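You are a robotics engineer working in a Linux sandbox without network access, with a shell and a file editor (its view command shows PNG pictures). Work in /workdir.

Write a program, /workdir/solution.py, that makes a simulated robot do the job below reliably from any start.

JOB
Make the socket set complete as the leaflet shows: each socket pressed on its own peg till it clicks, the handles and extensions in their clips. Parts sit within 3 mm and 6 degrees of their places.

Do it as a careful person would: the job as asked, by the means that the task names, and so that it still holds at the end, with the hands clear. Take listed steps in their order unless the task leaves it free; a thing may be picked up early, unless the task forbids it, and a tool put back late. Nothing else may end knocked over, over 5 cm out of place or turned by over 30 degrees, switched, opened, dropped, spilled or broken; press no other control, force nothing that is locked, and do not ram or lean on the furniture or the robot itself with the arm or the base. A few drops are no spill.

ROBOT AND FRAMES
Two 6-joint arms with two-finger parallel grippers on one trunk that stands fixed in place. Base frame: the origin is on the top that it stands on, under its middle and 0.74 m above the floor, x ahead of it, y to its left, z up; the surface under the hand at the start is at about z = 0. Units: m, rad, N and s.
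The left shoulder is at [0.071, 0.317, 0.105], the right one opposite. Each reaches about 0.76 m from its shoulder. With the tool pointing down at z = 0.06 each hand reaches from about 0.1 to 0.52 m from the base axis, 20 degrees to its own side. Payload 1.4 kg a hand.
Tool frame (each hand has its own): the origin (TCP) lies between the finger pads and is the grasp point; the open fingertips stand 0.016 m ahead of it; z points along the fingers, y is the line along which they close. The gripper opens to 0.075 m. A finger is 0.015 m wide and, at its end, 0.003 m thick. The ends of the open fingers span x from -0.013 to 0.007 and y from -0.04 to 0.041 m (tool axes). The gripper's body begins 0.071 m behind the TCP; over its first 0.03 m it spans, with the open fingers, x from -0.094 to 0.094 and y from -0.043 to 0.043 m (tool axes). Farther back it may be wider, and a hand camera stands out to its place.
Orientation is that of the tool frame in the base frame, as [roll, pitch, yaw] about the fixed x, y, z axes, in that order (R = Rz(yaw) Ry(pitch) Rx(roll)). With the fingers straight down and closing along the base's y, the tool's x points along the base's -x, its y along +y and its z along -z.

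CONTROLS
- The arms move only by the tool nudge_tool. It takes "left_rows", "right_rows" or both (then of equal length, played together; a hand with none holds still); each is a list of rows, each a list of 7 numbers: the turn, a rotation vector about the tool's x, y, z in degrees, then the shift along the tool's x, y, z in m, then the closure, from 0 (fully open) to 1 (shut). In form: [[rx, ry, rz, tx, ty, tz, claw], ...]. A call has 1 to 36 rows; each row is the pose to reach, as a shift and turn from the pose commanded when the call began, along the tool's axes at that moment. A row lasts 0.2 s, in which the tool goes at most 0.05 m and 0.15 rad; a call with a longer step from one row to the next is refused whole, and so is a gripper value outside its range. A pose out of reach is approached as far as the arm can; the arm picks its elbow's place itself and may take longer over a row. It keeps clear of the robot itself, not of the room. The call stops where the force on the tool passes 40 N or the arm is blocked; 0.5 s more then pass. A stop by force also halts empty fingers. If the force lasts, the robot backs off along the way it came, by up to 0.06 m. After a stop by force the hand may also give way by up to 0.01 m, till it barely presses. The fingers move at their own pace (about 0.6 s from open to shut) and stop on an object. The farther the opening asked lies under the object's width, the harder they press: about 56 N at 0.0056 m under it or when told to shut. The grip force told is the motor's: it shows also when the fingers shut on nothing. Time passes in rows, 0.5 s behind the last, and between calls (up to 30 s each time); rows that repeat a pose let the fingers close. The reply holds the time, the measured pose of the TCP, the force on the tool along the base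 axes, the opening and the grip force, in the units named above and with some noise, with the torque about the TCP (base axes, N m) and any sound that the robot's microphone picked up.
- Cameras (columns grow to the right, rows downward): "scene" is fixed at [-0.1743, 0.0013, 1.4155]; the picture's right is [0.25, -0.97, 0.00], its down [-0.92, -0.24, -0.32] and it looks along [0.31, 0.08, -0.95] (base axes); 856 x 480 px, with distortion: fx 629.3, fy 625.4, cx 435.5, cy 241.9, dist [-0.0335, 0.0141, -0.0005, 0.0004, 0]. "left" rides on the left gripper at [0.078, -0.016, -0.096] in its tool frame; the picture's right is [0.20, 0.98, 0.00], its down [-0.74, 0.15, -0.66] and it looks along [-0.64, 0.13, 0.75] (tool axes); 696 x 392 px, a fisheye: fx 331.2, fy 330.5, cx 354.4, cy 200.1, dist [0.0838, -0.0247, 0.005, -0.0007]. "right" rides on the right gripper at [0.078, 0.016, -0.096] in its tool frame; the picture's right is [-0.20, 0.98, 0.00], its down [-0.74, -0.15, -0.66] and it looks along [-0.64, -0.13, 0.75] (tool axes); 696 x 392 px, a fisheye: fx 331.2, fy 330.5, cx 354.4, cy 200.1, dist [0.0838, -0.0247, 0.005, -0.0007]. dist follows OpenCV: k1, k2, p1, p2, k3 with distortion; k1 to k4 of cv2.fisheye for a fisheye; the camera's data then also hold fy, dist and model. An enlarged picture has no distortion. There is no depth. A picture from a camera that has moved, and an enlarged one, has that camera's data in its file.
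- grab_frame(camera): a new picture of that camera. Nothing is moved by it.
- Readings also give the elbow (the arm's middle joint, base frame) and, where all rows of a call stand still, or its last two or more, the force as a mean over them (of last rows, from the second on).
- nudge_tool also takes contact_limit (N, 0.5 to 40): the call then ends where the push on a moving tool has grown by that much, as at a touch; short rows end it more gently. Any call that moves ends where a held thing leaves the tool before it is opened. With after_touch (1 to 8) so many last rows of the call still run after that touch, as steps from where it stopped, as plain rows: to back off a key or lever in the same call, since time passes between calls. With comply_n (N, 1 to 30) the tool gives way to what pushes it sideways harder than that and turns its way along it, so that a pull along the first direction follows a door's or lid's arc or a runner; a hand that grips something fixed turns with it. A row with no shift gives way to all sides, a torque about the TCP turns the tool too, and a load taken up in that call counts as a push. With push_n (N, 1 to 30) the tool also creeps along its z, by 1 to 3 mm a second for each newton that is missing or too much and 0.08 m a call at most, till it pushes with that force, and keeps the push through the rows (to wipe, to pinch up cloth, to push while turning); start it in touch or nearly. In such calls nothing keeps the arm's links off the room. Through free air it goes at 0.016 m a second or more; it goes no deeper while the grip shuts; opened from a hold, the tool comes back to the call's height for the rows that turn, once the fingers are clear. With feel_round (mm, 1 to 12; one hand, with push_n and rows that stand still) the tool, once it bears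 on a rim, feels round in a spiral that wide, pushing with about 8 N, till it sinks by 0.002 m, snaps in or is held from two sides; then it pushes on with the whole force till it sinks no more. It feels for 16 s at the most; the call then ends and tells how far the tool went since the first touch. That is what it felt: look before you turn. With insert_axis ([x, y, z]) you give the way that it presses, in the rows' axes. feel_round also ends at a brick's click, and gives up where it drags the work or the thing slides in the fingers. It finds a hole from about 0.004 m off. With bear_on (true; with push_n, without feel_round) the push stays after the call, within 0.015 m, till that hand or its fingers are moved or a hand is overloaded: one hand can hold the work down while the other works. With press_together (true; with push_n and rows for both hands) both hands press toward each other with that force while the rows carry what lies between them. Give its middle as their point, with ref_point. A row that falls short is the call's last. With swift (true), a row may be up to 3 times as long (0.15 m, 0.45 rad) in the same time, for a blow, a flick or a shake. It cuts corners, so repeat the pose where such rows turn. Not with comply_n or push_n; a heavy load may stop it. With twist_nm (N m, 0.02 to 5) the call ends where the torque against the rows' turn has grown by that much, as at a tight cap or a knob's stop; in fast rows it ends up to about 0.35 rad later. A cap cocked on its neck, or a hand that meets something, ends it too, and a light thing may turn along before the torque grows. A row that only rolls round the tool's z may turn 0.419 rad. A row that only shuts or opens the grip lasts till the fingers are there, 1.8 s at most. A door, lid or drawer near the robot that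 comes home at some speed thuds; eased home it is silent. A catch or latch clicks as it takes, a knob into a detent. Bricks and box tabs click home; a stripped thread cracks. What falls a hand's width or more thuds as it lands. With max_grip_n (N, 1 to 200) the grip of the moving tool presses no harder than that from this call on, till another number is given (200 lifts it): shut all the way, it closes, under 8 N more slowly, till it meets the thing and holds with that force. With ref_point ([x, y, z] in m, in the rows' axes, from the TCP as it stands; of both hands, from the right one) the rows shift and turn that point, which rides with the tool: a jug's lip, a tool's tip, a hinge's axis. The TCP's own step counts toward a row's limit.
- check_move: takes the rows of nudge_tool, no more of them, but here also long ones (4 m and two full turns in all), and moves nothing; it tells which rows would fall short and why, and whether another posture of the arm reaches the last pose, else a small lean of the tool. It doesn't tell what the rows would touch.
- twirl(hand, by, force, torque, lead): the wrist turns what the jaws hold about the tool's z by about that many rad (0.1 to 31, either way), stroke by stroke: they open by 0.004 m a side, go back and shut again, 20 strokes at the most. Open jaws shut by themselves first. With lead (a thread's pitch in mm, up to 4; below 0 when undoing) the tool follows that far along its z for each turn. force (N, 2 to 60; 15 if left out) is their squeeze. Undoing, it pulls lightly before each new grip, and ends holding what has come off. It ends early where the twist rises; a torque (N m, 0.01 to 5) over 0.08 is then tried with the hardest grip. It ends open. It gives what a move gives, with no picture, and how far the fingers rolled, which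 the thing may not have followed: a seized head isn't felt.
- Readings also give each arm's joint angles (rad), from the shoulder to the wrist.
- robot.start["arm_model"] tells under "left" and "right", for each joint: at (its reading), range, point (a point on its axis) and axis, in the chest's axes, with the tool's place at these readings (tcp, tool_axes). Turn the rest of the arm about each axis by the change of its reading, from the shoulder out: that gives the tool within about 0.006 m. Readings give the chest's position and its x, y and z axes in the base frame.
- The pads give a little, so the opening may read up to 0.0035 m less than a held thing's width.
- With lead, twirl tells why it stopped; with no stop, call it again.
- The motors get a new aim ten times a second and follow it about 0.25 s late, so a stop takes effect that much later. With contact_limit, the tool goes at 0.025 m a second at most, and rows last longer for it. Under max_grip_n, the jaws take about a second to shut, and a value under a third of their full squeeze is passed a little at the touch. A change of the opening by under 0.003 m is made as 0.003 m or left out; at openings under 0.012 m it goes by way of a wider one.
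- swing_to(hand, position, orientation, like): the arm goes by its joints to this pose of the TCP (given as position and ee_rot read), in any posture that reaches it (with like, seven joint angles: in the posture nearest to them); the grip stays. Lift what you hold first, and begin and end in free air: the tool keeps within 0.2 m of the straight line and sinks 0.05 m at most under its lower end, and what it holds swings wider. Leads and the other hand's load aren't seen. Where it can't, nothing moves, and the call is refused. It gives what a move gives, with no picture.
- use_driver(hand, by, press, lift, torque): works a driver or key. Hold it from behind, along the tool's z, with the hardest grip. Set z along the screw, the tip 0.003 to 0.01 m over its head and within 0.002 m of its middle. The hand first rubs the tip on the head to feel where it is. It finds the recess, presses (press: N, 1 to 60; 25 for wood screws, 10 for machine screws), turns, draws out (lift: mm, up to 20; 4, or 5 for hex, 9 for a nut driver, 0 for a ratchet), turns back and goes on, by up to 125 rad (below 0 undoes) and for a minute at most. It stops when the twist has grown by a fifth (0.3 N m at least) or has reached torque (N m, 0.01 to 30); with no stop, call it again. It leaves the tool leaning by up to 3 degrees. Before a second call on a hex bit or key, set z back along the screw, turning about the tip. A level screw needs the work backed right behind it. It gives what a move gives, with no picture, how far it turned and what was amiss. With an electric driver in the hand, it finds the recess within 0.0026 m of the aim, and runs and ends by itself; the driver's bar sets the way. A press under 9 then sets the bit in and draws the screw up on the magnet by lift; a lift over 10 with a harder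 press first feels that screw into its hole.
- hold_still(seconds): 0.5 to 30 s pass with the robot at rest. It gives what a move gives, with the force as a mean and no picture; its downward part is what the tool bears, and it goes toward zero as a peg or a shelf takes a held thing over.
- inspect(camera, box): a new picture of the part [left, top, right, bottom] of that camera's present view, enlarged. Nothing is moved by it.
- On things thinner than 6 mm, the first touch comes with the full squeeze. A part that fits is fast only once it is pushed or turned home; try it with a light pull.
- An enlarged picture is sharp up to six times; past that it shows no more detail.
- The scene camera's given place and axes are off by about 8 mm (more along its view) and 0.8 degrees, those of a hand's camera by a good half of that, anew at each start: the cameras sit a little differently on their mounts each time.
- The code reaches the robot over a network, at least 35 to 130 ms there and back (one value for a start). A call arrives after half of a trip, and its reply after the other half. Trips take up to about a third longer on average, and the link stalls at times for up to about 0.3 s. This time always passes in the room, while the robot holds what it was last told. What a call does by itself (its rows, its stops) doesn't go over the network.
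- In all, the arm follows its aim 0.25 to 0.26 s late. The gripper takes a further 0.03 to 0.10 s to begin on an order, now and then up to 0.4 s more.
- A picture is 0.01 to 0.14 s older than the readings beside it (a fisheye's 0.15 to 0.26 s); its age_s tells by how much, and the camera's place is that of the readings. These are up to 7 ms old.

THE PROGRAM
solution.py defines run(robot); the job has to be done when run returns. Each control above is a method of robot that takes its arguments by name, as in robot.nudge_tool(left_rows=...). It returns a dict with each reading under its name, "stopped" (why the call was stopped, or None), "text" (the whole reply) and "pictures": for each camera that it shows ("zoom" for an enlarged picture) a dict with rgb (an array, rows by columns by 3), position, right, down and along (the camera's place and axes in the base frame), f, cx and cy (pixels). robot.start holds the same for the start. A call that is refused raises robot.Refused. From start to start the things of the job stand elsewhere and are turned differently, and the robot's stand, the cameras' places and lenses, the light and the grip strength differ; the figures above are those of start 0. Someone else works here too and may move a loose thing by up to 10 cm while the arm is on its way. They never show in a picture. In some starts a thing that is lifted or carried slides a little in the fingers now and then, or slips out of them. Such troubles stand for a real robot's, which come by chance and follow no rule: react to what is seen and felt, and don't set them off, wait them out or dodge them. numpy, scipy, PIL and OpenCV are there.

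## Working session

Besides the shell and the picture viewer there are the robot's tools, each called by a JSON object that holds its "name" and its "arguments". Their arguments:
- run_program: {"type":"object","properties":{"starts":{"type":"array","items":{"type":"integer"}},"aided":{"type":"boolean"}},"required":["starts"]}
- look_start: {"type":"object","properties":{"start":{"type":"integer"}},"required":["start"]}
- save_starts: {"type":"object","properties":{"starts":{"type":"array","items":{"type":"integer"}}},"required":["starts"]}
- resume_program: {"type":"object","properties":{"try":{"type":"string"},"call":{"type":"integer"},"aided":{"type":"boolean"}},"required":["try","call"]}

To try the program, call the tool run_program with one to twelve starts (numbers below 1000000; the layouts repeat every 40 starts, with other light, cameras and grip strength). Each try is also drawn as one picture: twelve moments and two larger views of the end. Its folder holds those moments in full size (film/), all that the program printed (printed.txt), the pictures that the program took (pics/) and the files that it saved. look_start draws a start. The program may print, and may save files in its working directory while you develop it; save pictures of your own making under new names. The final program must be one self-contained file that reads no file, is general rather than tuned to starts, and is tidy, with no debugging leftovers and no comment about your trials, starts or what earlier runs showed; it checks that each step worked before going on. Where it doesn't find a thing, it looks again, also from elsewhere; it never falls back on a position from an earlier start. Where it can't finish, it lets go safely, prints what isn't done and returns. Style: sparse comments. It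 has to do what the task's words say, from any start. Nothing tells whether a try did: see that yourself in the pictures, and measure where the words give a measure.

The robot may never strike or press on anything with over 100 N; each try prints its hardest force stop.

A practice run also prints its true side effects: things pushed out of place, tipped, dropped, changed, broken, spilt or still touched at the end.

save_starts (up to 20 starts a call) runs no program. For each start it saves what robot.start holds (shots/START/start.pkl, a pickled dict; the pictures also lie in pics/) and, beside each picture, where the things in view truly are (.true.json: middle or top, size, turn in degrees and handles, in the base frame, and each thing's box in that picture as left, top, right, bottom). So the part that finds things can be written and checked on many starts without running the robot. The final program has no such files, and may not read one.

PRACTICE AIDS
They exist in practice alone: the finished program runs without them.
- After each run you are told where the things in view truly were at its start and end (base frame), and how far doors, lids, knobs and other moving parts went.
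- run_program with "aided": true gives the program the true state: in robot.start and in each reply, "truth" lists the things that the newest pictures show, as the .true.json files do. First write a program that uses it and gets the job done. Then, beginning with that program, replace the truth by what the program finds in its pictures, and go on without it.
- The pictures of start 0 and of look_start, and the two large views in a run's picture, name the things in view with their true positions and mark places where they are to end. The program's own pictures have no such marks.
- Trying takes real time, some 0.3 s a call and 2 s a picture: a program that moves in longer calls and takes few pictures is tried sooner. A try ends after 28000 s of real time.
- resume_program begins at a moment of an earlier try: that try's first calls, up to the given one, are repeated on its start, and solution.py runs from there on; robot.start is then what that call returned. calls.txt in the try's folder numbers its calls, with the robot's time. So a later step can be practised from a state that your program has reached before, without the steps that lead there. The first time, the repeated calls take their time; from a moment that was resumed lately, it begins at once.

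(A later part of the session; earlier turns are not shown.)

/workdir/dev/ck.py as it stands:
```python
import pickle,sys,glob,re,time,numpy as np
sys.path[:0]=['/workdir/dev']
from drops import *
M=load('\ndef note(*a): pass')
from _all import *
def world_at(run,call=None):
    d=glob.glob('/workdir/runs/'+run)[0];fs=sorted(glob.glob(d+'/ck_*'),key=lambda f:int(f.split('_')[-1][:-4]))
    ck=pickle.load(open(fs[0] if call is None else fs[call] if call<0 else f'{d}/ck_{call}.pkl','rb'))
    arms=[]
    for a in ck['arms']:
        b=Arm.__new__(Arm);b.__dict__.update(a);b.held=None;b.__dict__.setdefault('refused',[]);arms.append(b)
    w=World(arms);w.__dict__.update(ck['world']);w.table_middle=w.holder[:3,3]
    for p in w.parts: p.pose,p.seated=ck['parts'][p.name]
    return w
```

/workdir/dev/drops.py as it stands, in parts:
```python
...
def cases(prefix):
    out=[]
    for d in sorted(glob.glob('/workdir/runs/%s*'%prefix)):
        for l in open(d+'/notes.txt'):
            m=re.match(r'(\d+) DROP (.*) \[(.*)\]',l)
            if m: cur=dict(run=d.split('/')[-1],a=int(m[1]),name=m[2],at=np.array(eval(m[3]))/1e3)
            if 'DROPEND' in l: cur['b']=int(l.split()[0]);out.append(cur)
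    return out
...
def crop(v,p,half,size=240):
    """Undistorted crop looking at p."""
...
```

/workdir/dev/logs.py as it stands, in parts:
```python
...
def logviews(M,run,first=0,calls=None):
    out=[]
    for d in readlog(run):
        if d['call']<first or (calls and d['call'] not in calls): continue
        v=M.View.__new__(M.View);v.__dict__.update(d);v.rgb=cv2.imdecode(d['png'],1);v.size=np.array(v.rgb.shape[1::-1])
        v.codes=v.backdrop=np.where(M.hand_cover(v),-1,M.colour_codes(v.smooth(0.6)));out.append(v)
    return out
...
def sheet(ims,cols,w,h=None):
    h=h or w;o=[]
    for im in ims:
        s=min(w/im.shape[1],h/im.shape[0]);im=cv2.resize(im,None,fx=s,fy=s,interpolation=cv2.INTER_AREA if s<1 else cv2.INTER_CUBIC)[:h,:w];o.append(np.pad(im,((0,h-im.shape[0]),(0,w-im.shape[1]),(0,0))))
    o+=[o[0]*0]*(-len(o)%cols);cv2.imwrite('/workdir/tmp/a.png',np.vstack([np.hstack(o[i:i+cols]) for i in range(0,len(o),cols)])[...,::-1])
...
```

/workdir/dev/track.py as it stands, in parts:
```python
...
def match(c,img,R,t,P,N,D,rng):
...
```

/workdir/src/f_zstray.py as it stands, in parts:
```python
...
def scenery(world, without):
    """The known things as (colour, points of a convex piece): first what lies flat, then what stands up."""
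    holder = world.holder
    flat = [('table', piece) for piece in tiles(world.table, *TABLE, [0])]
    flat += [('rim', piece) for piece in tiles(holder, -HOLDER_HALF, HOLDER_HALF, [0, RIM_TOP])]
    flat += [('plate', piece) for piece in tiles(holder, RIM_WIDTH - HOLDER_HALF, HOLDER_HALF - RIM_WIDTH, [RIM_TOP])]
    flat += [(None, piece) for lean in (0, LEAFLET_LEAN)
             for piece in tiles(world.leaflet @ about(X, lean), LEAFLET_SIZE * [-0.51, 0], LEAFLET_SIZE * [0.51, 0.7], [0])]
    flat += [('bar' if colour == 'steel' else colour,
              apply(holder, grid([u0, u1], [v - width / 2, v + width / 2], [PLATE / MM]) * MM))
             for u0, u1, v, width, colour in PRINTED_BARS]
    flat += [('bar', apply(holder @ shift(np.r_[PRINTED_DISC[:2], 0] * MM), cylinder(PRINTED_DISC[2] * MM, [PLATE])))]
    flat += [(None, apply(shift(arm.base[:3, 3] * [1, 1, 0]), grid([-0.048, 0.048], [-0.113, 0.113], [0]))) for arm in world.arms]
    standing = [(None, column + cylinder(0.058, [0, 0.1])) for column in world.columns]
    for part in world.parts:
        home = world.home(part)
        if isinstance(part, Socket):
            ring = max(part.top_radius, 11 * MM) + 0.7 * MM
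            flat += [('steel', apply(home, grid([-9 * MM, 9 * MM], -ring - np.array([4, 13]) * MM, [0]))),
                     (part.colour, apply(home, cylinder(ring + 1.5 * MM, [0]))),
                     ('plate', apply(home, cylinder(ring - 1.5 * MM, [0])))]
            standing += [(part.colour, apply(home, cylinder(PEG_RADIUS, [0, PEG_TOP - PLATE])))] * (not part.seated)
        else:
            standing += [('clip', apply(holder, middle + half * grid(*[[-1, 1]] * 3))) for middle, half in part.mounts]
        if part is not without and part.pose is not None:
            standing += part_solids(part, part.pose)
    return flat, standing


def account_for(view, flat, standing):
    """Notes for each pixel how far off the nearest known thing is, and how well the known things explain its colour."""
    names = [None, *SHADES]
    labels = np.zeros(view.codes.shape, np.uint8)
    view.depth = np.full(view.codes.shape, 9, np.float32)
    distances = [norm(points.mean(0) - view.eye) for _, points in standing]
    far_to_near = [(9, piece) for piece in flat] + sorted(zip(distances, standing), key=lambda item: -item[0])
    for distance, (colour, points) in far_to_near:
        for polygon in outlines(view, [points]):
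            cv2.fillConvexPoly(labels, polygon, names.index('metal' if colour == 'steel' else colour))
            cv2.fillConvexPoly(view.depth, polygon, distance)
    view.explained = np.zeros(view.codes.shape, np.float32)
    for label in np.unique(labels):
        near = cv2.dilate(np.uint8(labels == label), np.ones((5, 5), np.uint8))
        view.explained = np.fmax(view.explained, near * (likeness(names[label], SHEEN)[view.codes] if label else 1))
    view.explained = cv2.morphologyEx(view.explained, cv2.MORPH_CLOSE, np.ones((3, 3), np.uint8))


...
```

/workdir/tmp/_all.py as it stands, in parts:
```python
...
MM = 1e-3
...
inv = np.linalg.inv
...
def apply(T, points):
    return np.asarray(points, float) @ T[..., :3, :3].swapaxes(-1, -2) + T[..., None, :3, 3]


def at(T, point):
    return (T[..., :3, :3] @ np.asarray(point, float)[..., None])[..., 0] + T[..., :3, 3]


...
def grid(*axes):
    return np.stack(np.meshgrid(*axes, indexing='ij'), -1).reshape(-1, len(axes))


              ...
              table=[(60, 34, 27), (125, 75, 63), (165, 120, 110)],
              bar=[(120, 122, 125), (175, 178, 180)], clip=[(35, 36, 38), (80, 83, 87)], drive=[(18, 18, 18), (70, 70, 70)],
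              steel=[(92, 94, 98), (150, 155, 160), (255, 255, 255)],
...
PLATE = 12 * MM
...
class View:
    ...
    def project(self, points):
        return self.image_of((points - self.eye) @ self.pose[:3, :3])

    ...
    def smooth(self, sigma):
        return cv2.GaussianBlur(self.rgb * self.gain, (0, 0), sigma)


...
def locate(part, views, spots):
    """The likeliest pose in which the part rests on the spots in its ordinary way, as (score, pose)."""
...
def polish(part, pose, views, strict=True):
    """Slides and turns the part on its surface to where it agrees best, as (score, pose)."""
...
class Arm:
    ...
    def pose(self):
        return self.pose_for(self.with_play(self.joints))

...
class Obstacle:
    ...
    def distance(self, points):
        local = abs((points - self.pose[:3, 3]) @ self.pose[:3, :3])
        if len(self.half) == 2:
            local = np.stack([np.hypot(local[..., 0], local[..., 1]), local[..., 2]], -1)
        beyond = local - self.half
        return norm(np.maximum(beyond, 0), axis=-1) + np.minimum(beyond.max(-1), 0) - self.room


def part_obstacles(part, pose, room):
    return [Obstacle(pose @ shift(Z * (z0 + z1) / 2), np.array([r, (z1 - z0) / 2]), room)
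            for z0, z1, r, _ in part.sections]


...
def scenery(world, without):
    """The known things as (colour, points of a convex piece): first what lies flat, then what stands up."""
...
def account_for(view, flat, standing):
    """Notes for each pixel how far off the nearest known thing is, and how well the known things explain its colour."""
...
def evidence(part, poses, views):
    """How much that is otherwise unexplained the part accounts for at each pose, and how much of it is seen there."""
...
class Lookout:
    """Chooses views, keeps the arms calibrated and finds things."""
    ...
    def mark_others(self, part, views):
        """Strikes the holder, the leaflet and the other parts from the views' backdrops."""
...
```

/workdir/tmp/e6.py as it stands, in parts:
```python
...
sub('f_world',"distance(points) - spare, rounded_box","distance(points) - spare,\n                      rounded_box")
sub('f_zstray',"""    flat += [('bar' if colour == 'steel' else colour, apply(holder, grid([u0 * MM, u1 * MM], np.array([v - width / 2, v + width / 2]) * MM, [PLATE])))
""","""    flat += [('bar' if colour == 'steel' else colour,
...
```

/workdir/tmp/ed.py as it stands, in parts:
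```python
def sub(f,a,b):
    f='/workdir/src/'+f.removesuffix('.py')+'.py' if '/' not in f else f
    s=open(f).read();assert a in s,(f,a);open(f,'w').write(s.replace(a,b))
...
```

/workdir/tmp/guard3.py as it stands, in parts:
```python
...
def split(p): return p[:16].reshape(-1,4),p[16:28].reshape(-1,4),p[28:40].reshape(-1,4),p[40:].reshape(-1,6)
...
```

View /workdir/tmp/a.png

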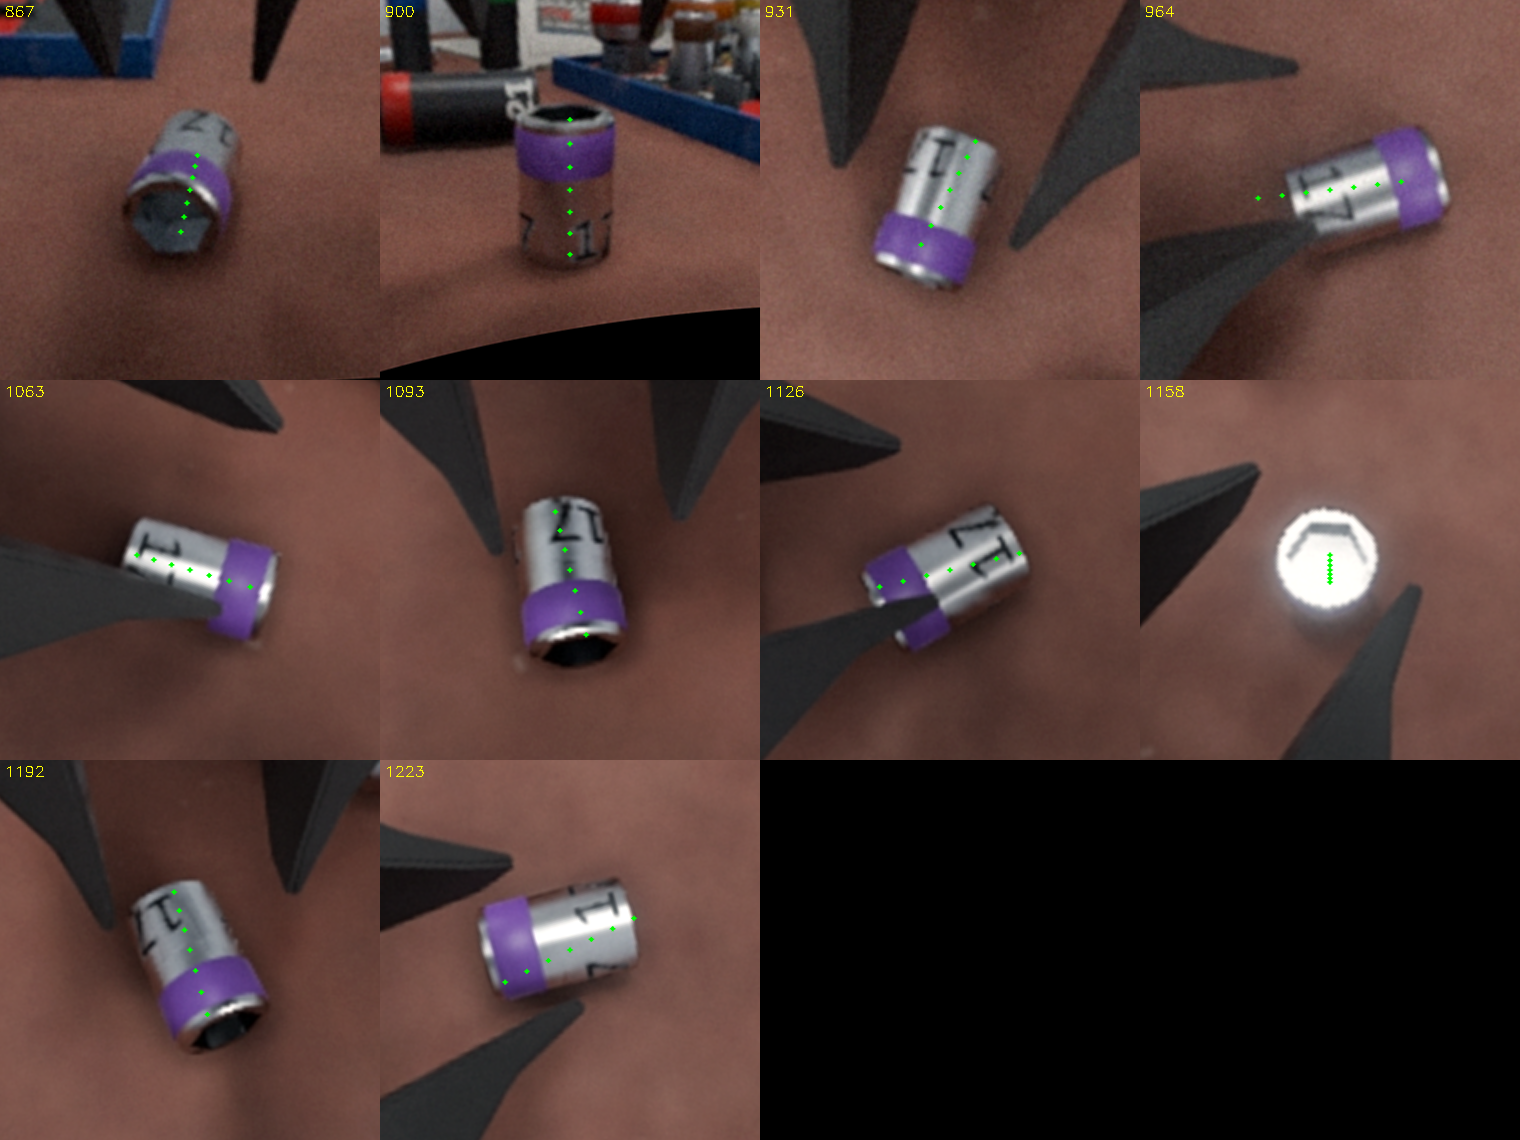

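```bash
cd /workdir && cat tmp/ed.py; cat > tmp/g5.py <<'E'
"""false alarms of the displaced check and of the plate search, on logged searches"""
import sys;sys.path[:0]=['/workdir/dev']
from ck import *
run=sys.argv[1];w=world_at(run);L=Lookout.__new__(Lookout);L.world=w
lines=open(f'runs/{run}/notes.txt').read().split('\n');cases=[];last=0;prev=False
for l in lines:
    m=re.match(r'(\d+)\s+seek (.*?) \[([-\d.]+)',l)
    if m and not prev: cases.append((last,int(m[1]),m[2],m[3]))
    if m: prev=True
    elif re.match(r'\d+ (TROUBLE|LEG|CHECKPOINT)|\d+   width',l): prev=False;last=int(l.split()[0])
want=set(c for a,b,*_ in cases for c in range(a+1,b+1))
ALL=logviews(M,run,calls=want)
G=grid(np.arange(-.172,.173,.004),np.arange(-.1,.101,.004),[PLATE])
for a,b,name,sc in cases:
    V=[v for v in ALL if a<v.call<=b and not v.zoom and v.parts[name][0] is None]
    if not V: continue
    w.holder=V[-1].holder
    for p in w.parts: p.pose,p.seated=V[-1].parts[p.name]
    p=next(p for p in w.parts if p.name==name);th=scenery(w,p)
    for v in V: account_for(v,*th)
    out=[]
    for o in w.parts:
        if o.pose is not None and not o.seated:
            s=evidence(o,o.pose[None],V)[1][0]/o.length/o.radius
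            if s>1:
                L.mark_others(o,V);g=polish(o,o.pose,V,False)[0]
                if g<.4: out.append(f'{o.name} seen {s:.1f} agree {g:.2f}')
    S=apply(w.holder,G);pl=[]
    for o in [w.parts[k] for k in (8,9,10,11,6,7,15)]+[p]:
        if not o.seated and isinstance(o,Socket):
            things=[t for q in w.parts if q is not o and q.pose is not None for t in part_obstacles(q,q.pose,6*MM)]
            S2=S[np.min([t.distance(S*[1,1,0]+Z*t.pose[2,3]) for t in things],0)>0]
            L.mark_others(o,V);g,T=locate(o,V,S2)
            if g>.3: pl.append(f'{"*"*(o is p)}{o.name[:-7]} {g:.2f} {(at(inv(w.holder),T[:3,3])/MM)[:2].round()}')
    print(run[-3:],b,name,sc,len(V),out,'PLATE',pl,flush=True)
E
nproc; for r in 063_start466 063_start471 063_start447 063_start460 060_start408 060_start401 063_start442 063_start455; do echo $r; done | timeout 560 xargs -P 4 -I{} sh -c 'OMP_NUM_THREADS=1 python tmp/g5.py {} > tmp/g5_{}.txt 2>&1'; cat tmp/g5_06*.txt | grep -v "\[\] PLATE \[\]" | cut -c1-220; cat tmp/g5_06*.txt | wc -l
```

```text
def sub(f,a,b):
    f='/workdir/src/'+f.removesuffix('.py')+'.py' if '/' not in f else f
    s=open(f).read();assert a in s,(f,a);open(f,'w').write(s.replace(a,b))
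def cut(f,a,b,new):
    f='/workdir/src/'+f.removesuffix('.py')+'.py';s=open(f).read();i=s.index(a);j=s.index(b,i) if b else len(s);open(f,'w').write(s[:i]+new+s[j:])
2
401 157 orange socket 56.7 7 [] PLATE ['brown 0.58 [-131.    8.]', 'white 0.72 [148. -47.]', 'black 0.81 [-116.  -87.]', 'grey 0.61 [-125. -101.]', 'purple 0.47 [114.  65.]', 'pink 0.42 [146.  57.]']
401 211 yellow socket 31.7 7 [] PLATE ['brown 0.30 [-85.  61.]', 'white 0.59 [-97.  39.]', 'black 0.58 [117. -49.]', 'grey 0.53 [-52. -68.]', 'purple 0.33 [91. 49.]', 'pink 0.31 [7. 4.]', '*yellow 0.46 [-58.  25.]']
401 249 yellow socket 33.7 7 [] PLATE ['white 0.60 [ 42. -48.]', 'black 0.66 [112. -85.]', 'grey 0.55 [120. -82.]', 'purple 0.39 [104.  45.]', 'pink 0.37 [130.  44.]', 'deep blue 0.35 [173. -80.]', '*yellow 0.42 [ 22. -9
401 284 yellow socket 38.2 8 [] PLATE ['white 0.58 [107. -51.]', 'black 0.64 [121. -46.]', 'grey 0.52 [108.   6.]', 'purple 0.41 [105.  56.]', 'pink 0.38 [129.  49.]', '*yellow 0.45 [ 17. -82.]']
401 315 yellow socket 39.7 6 [] PLATE ['brown 0.37 [-130.    1.]', 'white 0.69 [115. -52.]', 'black 0.66 [64. 12.]', 'grey 0.65 [135. -52.]', 'purple 0.42 [121.  50.]', 'pink 0.42 [142.  51.]', 'deep blue 0.31 [119. -25.
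401 366 green socket 42.0 7 [] PLATE ['brown 0.49 [-130.    8.]', 'white 0.72 [-101.    4.]', 'black 0.77 [-117.  -86.]', 'grey 0.63 [-123.  -80.]', 'purple 0.40 [121.  61.]', 'pink 0.40 [145.  61.]', '*green 0.38 [113. 
401 400 green socket 36.6 7 [] PLATE ['brown 0.30 [-66.  51.]', 'white 0.66 [ 39. -41.]', 'black 0.73 [113. -89.]', 'grey 0.56 [127. -40.]', 'purple 0.41 [113.  58.]', 'pink 0.33 [144.  59.]', '*green 0.47 [99.  2.]']
401 436 green socket 43.1 8 [] PLATE ['brown 0.33 [-150.   -8.]', 'white 0.61 [ 95. -52.]', 'black 0.61 [114. -67.]', 'grey 0.52 [106.  10.]', 'purple 0.35 [106.  49.]', 'pink 0.32 [131.  47.]', '*green 0.39 [92. -4.]']
401 559 pink socket 37.8 7 [] PLATE ['white 0.53 [-8. 12.]', 'black 0.63 [ 19. -65.]', 'grey 0.52 [ 54. -43.]', '*pink 0.34 [155.  69.]', '*pink 0.34 [155.  69.]']
401 590 pink socket 37.6 7 [] PLATE ['brown 0.44 [-119.   -9.]', 'white 0.85 [119. -56.]', 'black 0.78 [ 46. -77.]', 'grey 0.67 [ 69. -65.]', '*pink 0.34 [144.  45.]', '*pink 0.34 [144.  45.]']
401 624 pink socket 29.3 7 [] PLATE ['brown 0.33 [-125.   -4.]', 'white 0.86 [ 83. -58.]', 'black 0.70 [130. -64.]', 'grey 0.70 [ 43. -81.]', '*pink 0.42 [142.  44.]', '*pink 0.42 [142.  44.]']
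401 673 brown socket 36.9 7 [] PLATE ['*brown 0.32 [-132.    9.]', 'white 0.65 [ -2. -44.]', 'black 0.56 [-18. -60.]', 'grey 0.53 [ -5. -55.]', '*brown 0.32 [-132.    9.]']
401 709 brown socket 28.3 7 [] PLATE ['*brown 0.35 [-128.    3.]', 'white 0.75 [116. -52.]', 'black 0.62 [ 87. -60.]', 'grey 0.65 [ 68. -58.]', '*brown 0.35 [-128.    3.]']
401 741 brown socket 33.0 7 [] PLATE ['*brown 0.32 [-173.   11.]', 'white 0.68 [135. -96.]', 'black 0.71 [ 92. -42.]', 'grey 0.70 [ 26. -67.]', 'deep blue 0.41 [103. -30.]', '*brown 0.32 [-173.   11.]']
401 1046 deep red socket 57.3 7 [] PLATE ['*deep red 0.46 [-133.   27.]']
401 1081 deep red socket 57.6 7 [] PLATE ['*deep red 0.41 [-112.   31.]']
408 140 red socket 35.5 7 [] PLATE ['brown 0.36 [-78.  62.]', 'white 0.73 [112. -52.]', 'black 0.64 [121. -91.]', 'grey 0.63 [ 17. -62.]', 'purple 0.34 [109.  56.]', 'pink 0.48 [ 59. 100.]', '*red 0.34 [15.  4.]']
408 175 red socket 30.9 7 [] PLATE ['brown 0.39 [-143.    3.]', 'white 0.71 [ 79. -54.]', 'black 0.62 [118. -50.]', 'grey 0.73 [ 16. -67.]', 'purple 0.36 [107.  52.]', 'pink 0.42 [72. 96.]', '*red 0.54 [-85. -31.]']
408 214 red socket 51.3 7 [] PLATE ['white 0.63 [-14. -45.]', 'black 0.71 [-81. -80.]', 'grey 0.55 [-148.  -82.]', 'purple 0.40 [114.  63.]', 'pink 0.48 [142.  57.]', '*red 0.38 [-141.  -39.]']
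408 331 teal socket 37.3 5 [] PLATE ['white 0.67 [ 25. -44.]', 'black 0.73 [-114.  -90.]', 'grey 0.67 [-121.  -81.]', 'purple 0.31 [ 97. -75.]', 'pink 0.41 [7. 1.]', '*teal 0.38 [35. 57.]']
408 366 teal socket 47.2 7 [] PLATE ['brown 0.47 [-132.   -1.]', 'white 0.71 [-21.   7.]', 'black 0.76 [-54.   3.]', 'grey 0.63 [-122.  -32.]', 'purple 0.36 [125.  56.]', 'pink 0.49 [5. 8.]', '*teal 0.40 [47. 51.]']
408 397 teal socket 48.2 7 [] PLATE ['brown 0.47 [-130.   -3.]', 'white 0.67 [-98.  -4.]', 'black 0.67 [127. -55.]', 'grey 0.59 [ 82. -81.]', 'pink 0.45 [35.  1.]']
408 517 white socket 57.4 7 [] PLATE ['*white 0.73 [104. -57.]', 'black 0.65 [ 29. -51.]', 'grey 0.65 [ 76. -78.]', '*white 0.73 [104. -57.]']
408 549 white socket 56.9 7 [] PLATE ['*white 0.78 [-105.    3.]', 'black 0.65 [155. -94.]', 'grey 0.71 [-101.   -4.]', '*white 0.78 [-105.    3.]']
408 583 white socket 34.3 7 [] PLATE ['*white 0.75 [-101.    3.]', 'black 0.71 [ 94. -61.]', 'grey 0.68 [-124.  -82.]', '*white 0.75 [-101.    3.]']
442 185 yellow socket 51.0 7 [] PLATE ['brown 0.33 [-123.   53.]', 'white 0.61 [ 87. -52.]', 'black 0.58 [ 97. -41.]', 'grey 0.52 [-100.   -7.]', 'purple 0.34 [109.  59.]', 'pink 0.42 [104.  95.]', '*yellow 0.51 [ 40. -7
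442 222 yellow socket 55.0 7 [] PLATE ['brown 0.49 [-149.    3.]', 'white 0.64 [-109.   12.]', 'black 0.64 [-15. -92.]', 'grey 0.60 [145. -49.]', 'purple 0.36 [127.  67.]', 'pink 0.51 [137. 101.]', '*yellow 0.43 [ 34. -9
442 253 yellow socket 54.7 7 [] PLATE ['brown 0.45 [-143.    3.]', 'white 0.76 [-104.    5.]', 'black 0.61 [  1. -33.]', 'grey 0.65 [ 22. -59.]', 'purple 0.35 [113.  59.]', 'pink 0.45 [ 61. 104.]', '*yellow 0.43 [63.  5.
442 332 blue socket 37.9 6 [] PLATE ['brown 0.40 [-131.    4.]', 'white 0.66 [-96.   5.]', 'black 0.63 [-90. -84.]', 'grey 0.61 [110.  17.]', 'purple 0.32 [115.  69.]', 'pink 0.40 [-114.   38.]', '*blue 0.85 [131.  46.]'
442 363 blue socket 44.7 7 [] PLATE ['brown 0.49 [-143.   -1.]', 'white 0.65 [-60. -49.]', 'black 0.63 [-125.  -87.]', 'grey 0.60 [-55. -56.]', 'purple 0.33 [128.  52.]', 'pink 0.37 [105.  97.]', '*blue 0.38 [154.  -3.]'
442 463 white socket 56.3 7 [] PLATE ['*white 0.64 [-98.  -4.]', 'black 0.66 [-46.  -7.]', 'grey 0.63 [ 37. -69.]', '*white 0.64 [-98.  -4.]']
442 494 white socket 55.6 7 [] PLATE ['*white 0.80 [ 98. -68.]', 'black 0.71 [-53.  -0.]', 'grey 0.71 [ 68. -88.]', '*white 0.80 [ 98. -68.]']
442 526 white socket 41.6 7 [] PLATE ['*white 0.69 [-98.   8.]', 'black 0.56 [117. -47.]', 'grey 0.74 [-56. -53.]', '*white 0.69 [-98.   8.]']
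447 142 red socket 40.4 7 [] PLATE ['brown 0.34 [-144.   -6.]', 'white 0.62 [-40. -94.]', 'black 0.53 [-24. -86.]', 'grey 0.54 [-149.   12.]', 'purple 0.36 [107.  44.]', 'pink 0.32 [20.  0.]', '*red 0.84 [-103.  -59.]']
447 182 red socket 43.4 7 [] PLATE ['brown 0.40 [-146.  -15.]', 'white 0.58 [ 71. -69.]', 'black 0.49 [-22. -40.]', 'grey 0.60 [ 62. -85.]', 'pink 0.38 [-147.  -44.]', '*red 0.52 [-100.  -52.]']
447 226 orange socket 58.1 7 ['blue socket seen 1.4 agree 0.16'] PLATE ['brown 0.48 [-137.   -3.]', 'white 0.73 [ 75. -44.]', 'black 0.71 [ -1. -58.]', 'grey 0.64 [-21. -59.]', 'purple 0.38 [107.  57.]', 'pink 0.45 [130.
447 315 teal socket 46.8 6 [] PLATE ['brown 0.30 [-132.   -5.]', 'white 0.64 [ 50. -42.]', 'black 0.65 [ 96. -80.]', 'grey 0.56 [135. -82.]', '*teal 0.38 [32. 60.]']
447 350 teal socket 40.8 7 [] PLATE ['brown 0.37 [-140.  -13.]', 'white 0.58 [138. -57.]', 'black 0.53 [121. -55.]', 'grey 0.57 [ 81. -83.]', 'pink 0.30 [-140.  -64.]', '*teal 0.31 [28. 58.]']
447 381 teal socket 51.1 7 [] PLATE ['brown 0.45 [-132.   -3.]', 'white 0.64 [101. -52.]', 'black 0.72 [-116.  -91.]', 'grey 0.55 [-24. -38.]', 'purple 0.40 [128.  59.]', 'pink 0.39 [158.  61.]', '*teal 0.33 [59. 61.]']
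447 514 white socket 53.8 7 [] PLATE ['*white 0.54 [132. -93.]', 'black 0.68 [122. -42.]', 'grey 0.53 [ 15. -38.]', '*white 0.54 [132. -93.]']
447 546 white socket 42.2 7 [] PLATE ['*white 0.71 [-24. -48.]', 'black 0.70 [-41. -61.]', 'grey 0.70 [-42. -60.]', '*white 0.71 [-24. -48.]']
447 824 ratchet handle 44.4 10 ['spinner handle seen 5.6 agree 0.02'] PLATE []
455 138 red socket 39.9 7 [] PLATE ['brown 0.33 [-82.  70.]', 'white 0.65 [141. -47.]', 'black 0.65 [124. -40.]', 'grey 0.68 [ 28. -59.]', 'purple 0.46 [108.  62.]', 'pink 0.54 [133.  52.]', '*red 0.39 [-104.  -38.]']
455 183 red socket 43.7 7 [] PLATE ['brown 0.40 [-139.   -8.]', 'white 0.77 [ 80. -49.]', 'black 0.73 [127. -51.]', 'grey 0.67 [-15. -92.]', 'purple 0.33 [124. -97.]', 'pink 0.40 [35.  1.]', 'deep blue 0.32 [108. -31.]',
455 317 purple socket 47.4 6 [] PLATE ['brown 0.41 [-139.   -4.]', 'white 0.65 [ -5. -88.]', 'black 0.70 [-95. -82.]', 'grey 0.65 [-30. -96.]', '*purple 0.44 [134.  46.]', 'pink 0.36 [143.  67.]', '*purple 0.44 [134.  46
455 350 purple socket 44.7 7 [] PLATE ['brown 0.43 [-136.   -4.]', 'white 0.75 [ 81. -47.]', 'black 0.80 [-120.  -90.]', 'grey 0.66 [ 15. -60.]', '*purple 0.39 [111.  55.]', 'pink 0.49 [150.  93.]', '*purple 0.39 [111.  
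455 430 white socket 48.0 7 [] PLATE ['*white 0.64 [131. -83.]', 'black 0.70 [-30. -78.]', 'grey 0.67 [-36. -88.]', '*white 0.64 [131. -83.]']
455 462 white socket 55.3 7 [] PLATE ['*white 0.84 [167. -63.]', 'black 0.78 [119. -49.]', 'grey 0.77 [163. -77.]', '*white 0.84 [167. -63.]']
455 494 white socket 41.8 7 [] PLATE ['*white 0.78 [-96.  -7.]', 'black 0.66 [-64.   3.]', 'grey 0.60 [-44. -52.]', '*white 0.78 [-96.  -7.]']
455 626 deep red socket 66.2 7 [] PLATE ['*deep red 0.37 [-126.   50.]']
455 659 deep red socket 60.5 7 [] PLATE ['*deep red 0.33 [-123.   46.]']
460 213 green socket 44.3 7 ['grey socket seen 2.7 agree 0.02'] PLATE ['brown 0.45 [-136.   -1.]', 'white 0.61 [-102.    4.]', 'black 0.71 [-92. -96.]', 'grey 0.55 [-112.    6.]', 'purple 0.37 [117.  60.]', 'pink 0.53 [-
460 244 green socket 53.3 7 ['grey socket seen 1.8 agree 0.03'] PLATE ['brown 0.53 [-136.  -11.]', 'white 0.76 [-12. -57.]', 'black 0.76 [156. -98.]', 'grey 0.67 [-50. -71.]', 'purple 0.33 [106.  44.]', 'pink 0.42 [-11. 
460 278 green socket 44.8 7 ['grey socket seen 3.5 agree 0.04'] PLATE ['brown 0.46 [-129.   -6.]', 'white 0.75 [ 17. -53.]', 'black 0.76 [-59.  -6.]', 'grey 0.65 [ 40. -72.]', 'purple 0.30 [152.  57.]', 'pink 0.54 [-18. 
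460 381 pink socket 42.8 7 ['grey socket seen 1.5 agree 0.02'] PLATE ['white 0.62 [135. -77.]', 'black 0.61 [ 23. -43.]', 'grey 0.60 [151. -37.]', '*pink 0.38 [35.  4.]', '*pink 0.38 [35.  4.]']
460 417 pink socket 40.0 7 [] PLATE ['white 0.85 [ -26. -100.]', 'black 0.62 [ 95. -65.]', 'grey 0.67 [ 25. -78.]', '*pink 0.53 [150.  58.]', '*pink 0.53 [150.  58.]']
460 452 pink socket 38.3 7 ['grey socket seen 2.6 agree 0.02'] PLATE ['brown 0.55 [-143.   -0.]', 'white 0.70 [-105.    3.]', 'black 0.76 [119. -51.]', 'grey 0.71 [-103.   -5.]', '*pink 0.40 [-98. -32.]', '*pink 0.40 [-9
460 524 white socket 52.6 7 ['grey socket seen 2.0 agree 0.02'] PLATE ['*white 0.63 [-23. -55.]', 'black 0.60 [ 87. -41.]', 'grey 0.62 [-27. -68.]', '*white 0.63 [-23. -55.]']
460 558 white socket 58.5 7 ['grey socket seen 2.3 agree 0.02'] PLATE ['*white 0.79 [-45. -57.]', 'black 0.71 [-117.  -94.]', 'grey 0.65 [-14. -44.]', '*white 0.79 [-45. -57.]']
460 589 white socket 33.0 7 ['grey socket seen 2.4 agree 0.02'] PLATE ['*white 0.80 [-55. -57.]', 'black 0.71 [-56. -14.]', 'grey 0.66 [ 52. -80.]', '*white 0.80 [-55. -57.]']
460 645 grey socket 39.9 7 [] PLATE ['*grey 0.71 [ 75. -91.]', '*grey 0.71 [ 75. -91.]']
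460 704 grey socket 31.6 7 [] PLATE ['*grey 0.66 [ 20. -67.]', '*grey 0.66 [ 20. -67.]']
460 788 deep red socket 62.7 7 [] PLATE ['*deep red 0.34 [-122.   49.]']
460 823 deep red socket 59.8 7 [] PLATE ['deep blue 0.32 [66. 51.]', '*deep red 0.55 [-122.   48.]']
466 186 yellow socket 48.7 8 ['deep red socket seen 8.3 agree 0.08'] PLATE ['brown 0.43 [-141.    1.]', 'white 0.68 [-43. -89.]', 'black 0.62 [-121.  -90.]', 'grey 0.62 [-14. -38.]', 'purple 0.42 [109.  58.]', 'pink 0.48
466 219 yellow socket 55.1 6 ['deep red socket seen 3.2 agree 0.07'] PLATE ['brown 0.35 [-129.   -8.]', 'white 0.77 [111. -56.]', 'black 0.71 [-37. -83.]', 'grey 0.65 [ 22. -68.]', 'purple 0.34 [107.  46.]', 'pink 0.50 [
466 254 yellow socket 51.8 7 ['deep red socket seen 7.4 agree 0.06'] PLATE ['white 0.71 [ 22. -53.]', 'black 0.70 [  3. -73.]', 'grey 0.75 [ -1. -73.]', 'purple 0.35 [88. 43.]', 'pink 0.42 [-35.  93.]', 'deep blue 0.32 [
466 365 purple socket 43.3 7 ['deep red socket seen 7.6 agree 0.06'] PLATE ['brown 0.34 [-139.    2.]', 'white 0.75 [-12. -91.]', 'black 0.73 [-38. -86.]', 'grey 0.74 [-40. -67.]', '*purple 0.33 [108.  50.]', 'pink 0.39 
466 399 purple socket 46.8 7 ['deep red socket seen 5.8 agree 0.05'] PLATE ['brown 0.36 [-140.    6.]', 'white 0.78 [ 81. -52.]', 'black 0.68 [ 34. -75.]', 'grey 0.65 [ 65. -57.]', '*purple 0.34 [119.  51.]', 'pink 0.40 
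466 430 purple socket 55.3 7 ['deep red socket seen 6.6 agree 0.04'] PLATE ['brown 0.34 [-170.   -0.]', 'white 0.70 [  72. -102.]', 'black 0.66 [ 78. -54.]', 'grey 0.56 [-55. -76.]', '*purple 0.30 [94. 37.]', 'pink 0.31 
466 461 purple socket 45.5 7 ['deep red socket seen 5.3 agree 0.03'] PLATE ['brown 0.40 [-72.  58.]', 'white 0.68 [-21.  13.]', 'black 0.70 [-61.   5.]', 'grey 0.64 [-123.  -73.]', '*purple 0.42 [113.  68.]', 'pink 0.53 
466 492 purple socket 53.2 7 ['deep red socket seen 5.8 agree 0.05'] PLATE ['brown 0.38 [-147.    2.]', 'white 0.63 [-61. -49.]', 'black 0.63 [-76. -85.]', 'grey 0.63 [-98. -33.]', '*purple 0.37 [102.  56.]', 'pink 0.32 
466 528 purple socket 54.3 7 ['deep red socket seen 7.0 agree 0.04'] PLATE ['brown 0.31 [-121.   48.]', 'white 0.65 [ 68. -58.]', 'black 0.66 [ 83. -49.]', 'grey 0.58 [ 42. -52.]', 'pink 0.37 [-2.  4.]']
466 602 white socket 62.4 7 [] PLATE ['*white 0.71 [110. -62.]', 'black 0.83 [-31. -87.]', 'grey 0.64 [ 96. -77.]', 'purple 0.40 [117.  49.]', '*white 0.71 [110. -62.]']
466 633 white socket 41.4 7 [] PLATE ['*white 0.69 [-50. -52.]', 'black 0.70 [  2. -40.]', 'grey 0.68 [-11. -99.]', '*white 0.69 [-50. -52.]']
466 700 grey socket 44.7 6 ['deep red socket seen 2.9 agree 0.06'] PLATE ['*grey 0.62 [ 15. -61.]', 'purple 0.35 [112.  62.]', '*grey 0.62 [ 15. -61.]']
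466 729 grey socket 14.7 7 ['deep red socket seen 1.4 agree 0.08'] PLATE ['*grey 0.65 [-32. -83.]', 'purple 0.38 [116.  69.]', '*grey 0.65 [-32. -83.]']
466 890 grey socket 33.5 7 ['purple socket seen 4.8 agree 0.14', 'deep red socket seen 5.4 agree 0.06'] PLATE ['*grey 0.62 [ 90. -53.]', 'purple 0.37 [90. 56.]', '*grey 0.62 [ 90. -53.]']
466 923 grey socket 48.1 7 ['purple socket seen 7.5 agree 0.16', 'deep red socket seen 4.9 agree 0.04'] PLATE ['*grey 0.64 [21.  7.]', 'purple 0.34 [89. 56.]', '*grey 0.64 [21.  7.]']
466 956 grey socket 45.3 7 ['purple socket seen 6.8 agree 0.15', 'deep red socket seen 7.8 agree 0.04'] PLATE ['*grey 0.60 [ 66. -52.]', 'purple 0.37 [99. 50.]', '*grey 0.60 [ 66. -52.]']
466 988 grey socket 45.1 7 ['purple socket seen 5.1 agree 0.17', 'deep red socket seen 4.4 agree 0.04'] PLATE ['*grey 0.58 [-84.  12.]', '*grey 0.58 [-84.  12.]']
466 1014 deep red socket 31.6 8 ['purple socket seen 7.3 agree 0.11', 'grey socket seen 6.3 agree 0.27'] PLATE ['grey 0.69 [-19. -56.]', 'purple 0.41 [109.  59.]']
466 1053 grey socket 47.6 7 [] PLATE ['*grey 0.66 [ 24. -67.]', 'purple 0.40 [111.  49.]', '*grey 0.66 [ 24. -67.]']
466 1085 grey socket 49.3 7 [] PLATE ['*grey 0.63 [-121.  -78.]', 'purple 0.37 [125.  63.]', '*grey 0.63 [-121.  -78.]']
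466 1118 grey socket 42.7 7 [] PLATE ['*grey 0.68 [-124.  -89.]', 'purple 0.37 [120.  57.]', '*grey 0.68 [-124.  -89.]']
466 1150 grey socket 34.9 7 [] PLATE ['*grey 0.74 [-47. -67.]', 'purple 0.32 [104.  44.]', '*grey 0.74 [-47. -67.]']
466 1182 grey socket 51.3 7 [] PLATE ['*grey 0.66 [-71.  -2.]', 'purple 0.44 [112.  58.]', '*grey 0.66 [-71.  -2.]']
466 1215 grey socket 45.1 7 [] PLATE ['*grey 0.68 [-127.  -90.]', 'purple 0.39 [106.  65.]', '*grey 0.68 [-127.  -90.]']
466 1248 grey socket 38.7 7 [] PLATE ['*grey 0.81 [ 16. -64.]', '*grey 0.81 [ 16. -64.]']
466 1282 deep red socket 64.8 7 ['purple socket seen 5.3 agree 0.02'] PLATE ['grey 0.62 [-80.  27.]']
466 1321 deep red socket 58.8 9 ['purple socket seen 8.8 agree 0.02'] PLATE ['grey 0.60 [-19. -39.]']
466 1394 deep green socket 27.7 8 ['grey socket seen 1.3 agree 0.10'] PLATE ['grey 0.62 [-23. -80.]']
466 1429 deep green socket 25.7 8 ['grey socket seen 1.9 agree 0.16'] PLATE ['grey 0.69 [67. -9.]']
466 1462 deep green socket 65.6 7 ['grey socket seen 4.9 agree 0.12'] PLATE ['grey 0.64 [-123.  -83.]', 'purple 0.39 [128.  58.]']
466 1495 deep green socket 57.2 7 ['grey socket seen 5.3 agree 0.13'] PLATE ['grey 0.72 [-123.  -94.]', 'purple 0.40 [123.  62.]']
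466 1620 spinner handle 65.6 8 ['purple socket seen 6.0 agree 0.02'] PLATE ['grey 0.54 [ 69. -45.]']
471 184 yellow socket 39.5 7 [] PLATE ['brown 0.38 [-142.    5.]', 'white 0.71 [-22.   9.]', 'black 0.71 [117. -90.]', 'grey 0.69 [ 24. -59.]', 'purple 0.43 [108.  61.]', 'pink 0.52 [132.  53.]', '*yellow 0.58 [56. 12.]'
471 223 yellow socket 38.5 8 [] PLATE ['brown 0.47 [-144.   -4.]', 'white 0.74 [ 75. -58.]', 'black 0.69 [-65. -10.]', 'grey 0.66 [ 19. -75.]', 'purple 0.35 [100.  47.]', 'pink 0.50 [25. 98.]', '*yellow 0.57 [ 67. -99.]'
471 263 yellow socket 44.3 8 [] PLATE ['brown 0.34 [-145.   -8.]', 'white 0.88 [-58. -57.]', 'black 0.75 [-41. -85.]', 'grey 0.72 [ 12. -71.]', 'purple 0.38 [102.  43.]', 'pink 0.48 [16. 91.]', 'deep blue 0.34 [ 98. -45.
471 386 purple socket 43.3 7 [] PLATE ['brown 0.49 [-135.  -10.]', 'white 0.85 [-51. -57.]', 'black 0.71 [-24. -83.]', 'grey 0.68 [ 26. -73.]', '*purple 0.33 [103.  44.]', 'pink 0.46 [112.  88.]', '*purple 0.33 [103.  44
471 418 purple socket 49.8 7 [] PLATE ['brown 0.51 [-174.  -11.]', 'white 0.74 [-92. -15.]', 'black 0.74 [-55.   1.]', 'grey 0.65 [ 65. -48.]', '*purple 0.45 [113.  62.]', 'pink 0.51 [140.  55.]', '*purple 0.45 [113.  62
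471 453 purple socket 44.7 7 [] PLATE ['brown 0.39 [-143.   -9.]', 'white 0.70 [136. -93.]', 'black 0.70 [115. -90.]', 'grey 0.77 [ 21. -63.]', '*purple 0.44 [106.  58.]', 'pink 0.46 [128.  49.]', '*purple 0.44 [106.  58
471 485 purple socket 48.9 6 [] PLATE ['brown 0.49 [-135.    2.]', 'white 0.72 [-101.    3.]', 'black 0.81 [-118.  -88.]', 'grey 0.68 [-124.  -89.]', '*purple 0.35 [110.  50.]', 'pink 0.39 [119. 103.]', '*purple 0.35 [11
471 608 grey socket 55.8 7 [] PLATE ['*grey 0.57 [16. 19.]', '*grey 0.57 [16. 19.]']
471 639 grey socket 46.9 7 [] PLATE ['*grey 0.74 [111. -79.]', '*grey 0.74 [111. -79.]']
471 674 grey socket 33.4 7 [] PLATE ['*grey 0.69 [ 18. -64.]', '*grey 0.69 [ 18. -64.]']
471 702 grey socket 19.0 6 [] PLATE ['*grey 0.60 [ 87. 100.]', '*grey 0.60 [ 87. 100.]']
471 873 grey socket 11.6 7 [] PLATE ['*grey 0.58 [ 10. -82.]', '*grey 0.58 [ 10. -82.]']
471 1037 grey socket 14.2 7 [] PLATE ['*grey 0.62 [-31. -85.]', '*grey 0.62 [-31. -85.]']
471 1208 grey socket 8.6 7 [] PLATE ['*grey 0.73 [146. -39.]', '*grey 0.73 [146. -39.]']
471 1373 grey socket 6.3 7 [] PLATE ['*grey 0.58 [-83. -32.]', '*grey 0.58 [-83. -32.]']
471 1571 deep green socket 22.9 7 [] PLATE ['grey 0.60 [-99. -13.]']
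471 1605 deep green socket 70.1 7 [] PLATE ['grey 0.64 [-119.  -79.]']
471 1638 deep green socket 62.0 7 [] PLATE ['grey 0.64 [128. -86.]']
135
```

```bash
cd /workdir && cat > tmp/g6.py <<'E'
import sys;sys.path[:0]=['/workdir/dev']
from ck import *
w=world_at('063_start471');V=logviews(M,'063_start471',calls=range(691,709));w.holder=V[0].holder
for p in w.parts: p.pose,p.seated=V[0].parts[p.name]
p=w.parts[11];things=scenery(w,p);ims=[];ex=[]
c=at(w.holder,np.array([-112,-45,25])*MM)
for v in V:
    if v.call not in(692,696,700,708): continue
    account_for(v,*things);im,_=crop(v,c,.085,380);ims.append(im)
    rgb,g=v.rgb,v.gain;v.rgb=np.repeat(255*(1-np.nan_to_num(v.explained))[...,None],3,2);v.gain=1;ex.append(crop(v,c,.085,380)[0]);v.rgb,v.gain=rgb,g
    q=v.project(apply(w.holder,np.array([[-60,-15,12],[-90,-60,12],[-80,-84,12],[-93.5,-14.5,42],[-93.5,-14.5,25]])*MM)).astype(int);print(v.smooth(.6)[q[:,1],q[:,0]].mean(1).round())
sheet(ims+ex,4,380)
E
python tmp/g6.py
```

```text
[ 55.  62. 177.  85.  64.]
[58. 50. 20. 80. 68.]
[ 56.  55. 158. 149.  46.]
[212.  69. 171. 150.  82.]
```

View /workdir/tmp/a.png

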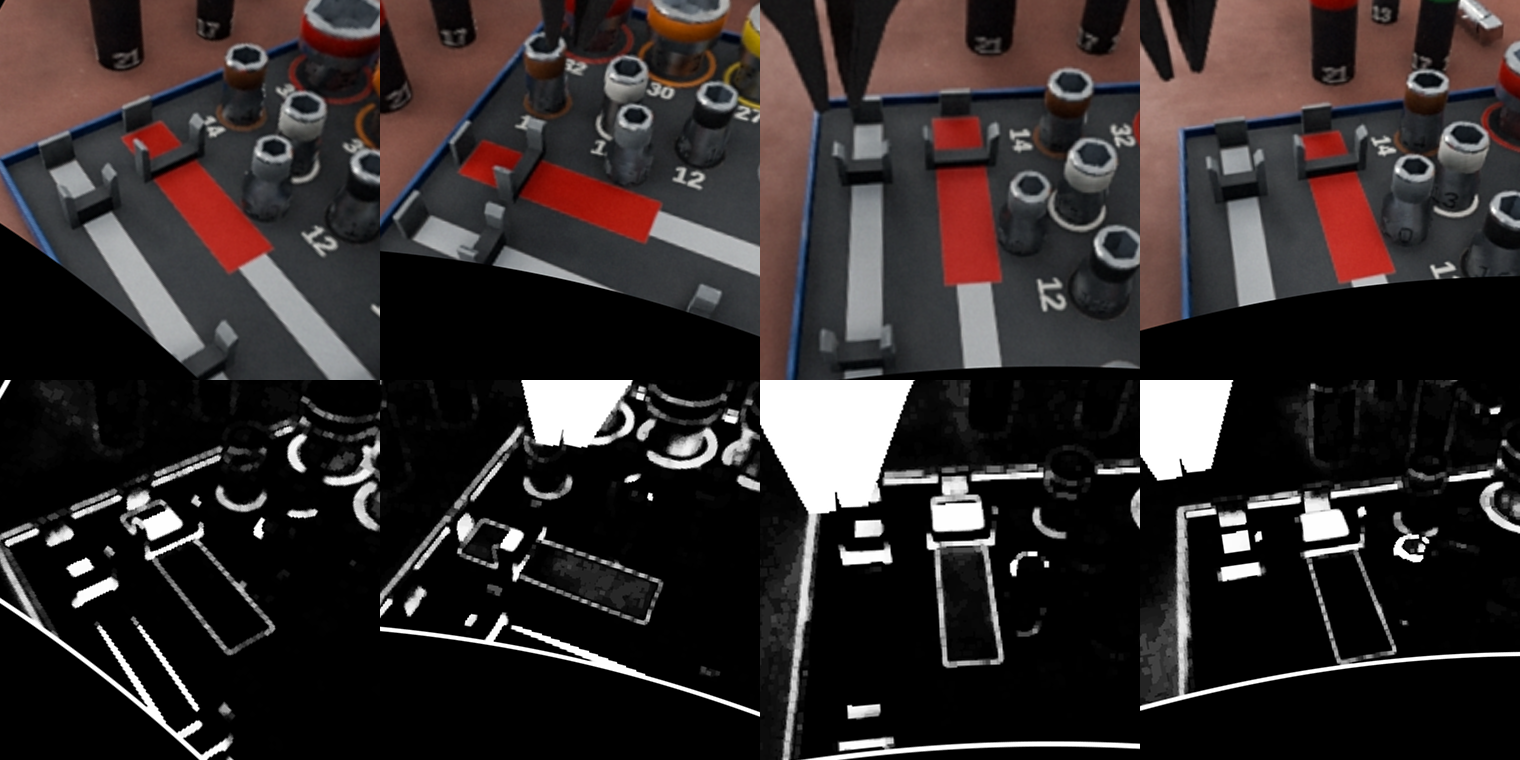

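```bash
cd /workdir && grep -n "def smooth" -A8 src/c_vision.py && cp src/f_zstray.py tmp/f_zstray_old.py && cat > tmp/e11.py <<'E'
import sys;sys.path.insert(0,'tmp')
from ed import *
sub('f_zstray',"[('clip', apply(holder, middle","[(None, apply(holder, middle")
sub('b_model'," clip=[(35, 36, 38), (80, 83, 87)],","")
sub('f_zstray',"""    view.explained = cv2.morphologyEx(""","""    bare = cv2.erode(np.uint8(labels == names.index('plate')), np.ones((7, 7), np.uint8)) > 0
    light = np.uint8(view.smooth(0.6).mean(2).clip(0, 255))
    view.explained[bare & (light > cv2.medianBlur(light, 41) + 14.0)] = 0
    view.explained = cv2.morphologyEx(""")
E
python tmp/e11.py; grep -n "'clip'" src/*.py; python tmp/g4.py | head -8; python tmp/g6.py >/dev/null
```

```text
49:    def smooth(self, sigma):
50-        return cv2.GaussianBlur(self.rgb * self.gain, (0, 0), sigma)
51-
52-
53-def sample(image, pixels):
54-    """Bilinear lookup for a two-dimensional array of pixel positions."""
55-    pixels = np.clip(pixels, -1e4, 1e4).astype(np.float32)
56-    return cv2.remap(image, pixels[..., 0], pixels[..., 1], cv2.INTER_LINEAR, borderMode=cv2.BORDER_REPLICATE)
57-
evidence 0.09796461841015386 [-95.  -14.5  12. ] 0.00040782760580813644 0.0037450091805253825
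agreement 0.5608603106785116 [-95. -16.  12.]
agreement, no backdrop 0.12741879682673338 [-96.5 -17.5  12. ]
  ev 0.098 403.0 [-94. -16.  12.]
  ev 0.02 86.0 [-118.   -7.   12.]
  ev 0.032 33.0 [-91.  86.  12.]
  ev 0.044 33.0 [-49.  83.  12.]
seek 0.10781574579873654 [498.12437798] [-93.21968831 -23.84529347  14.65199564]
```

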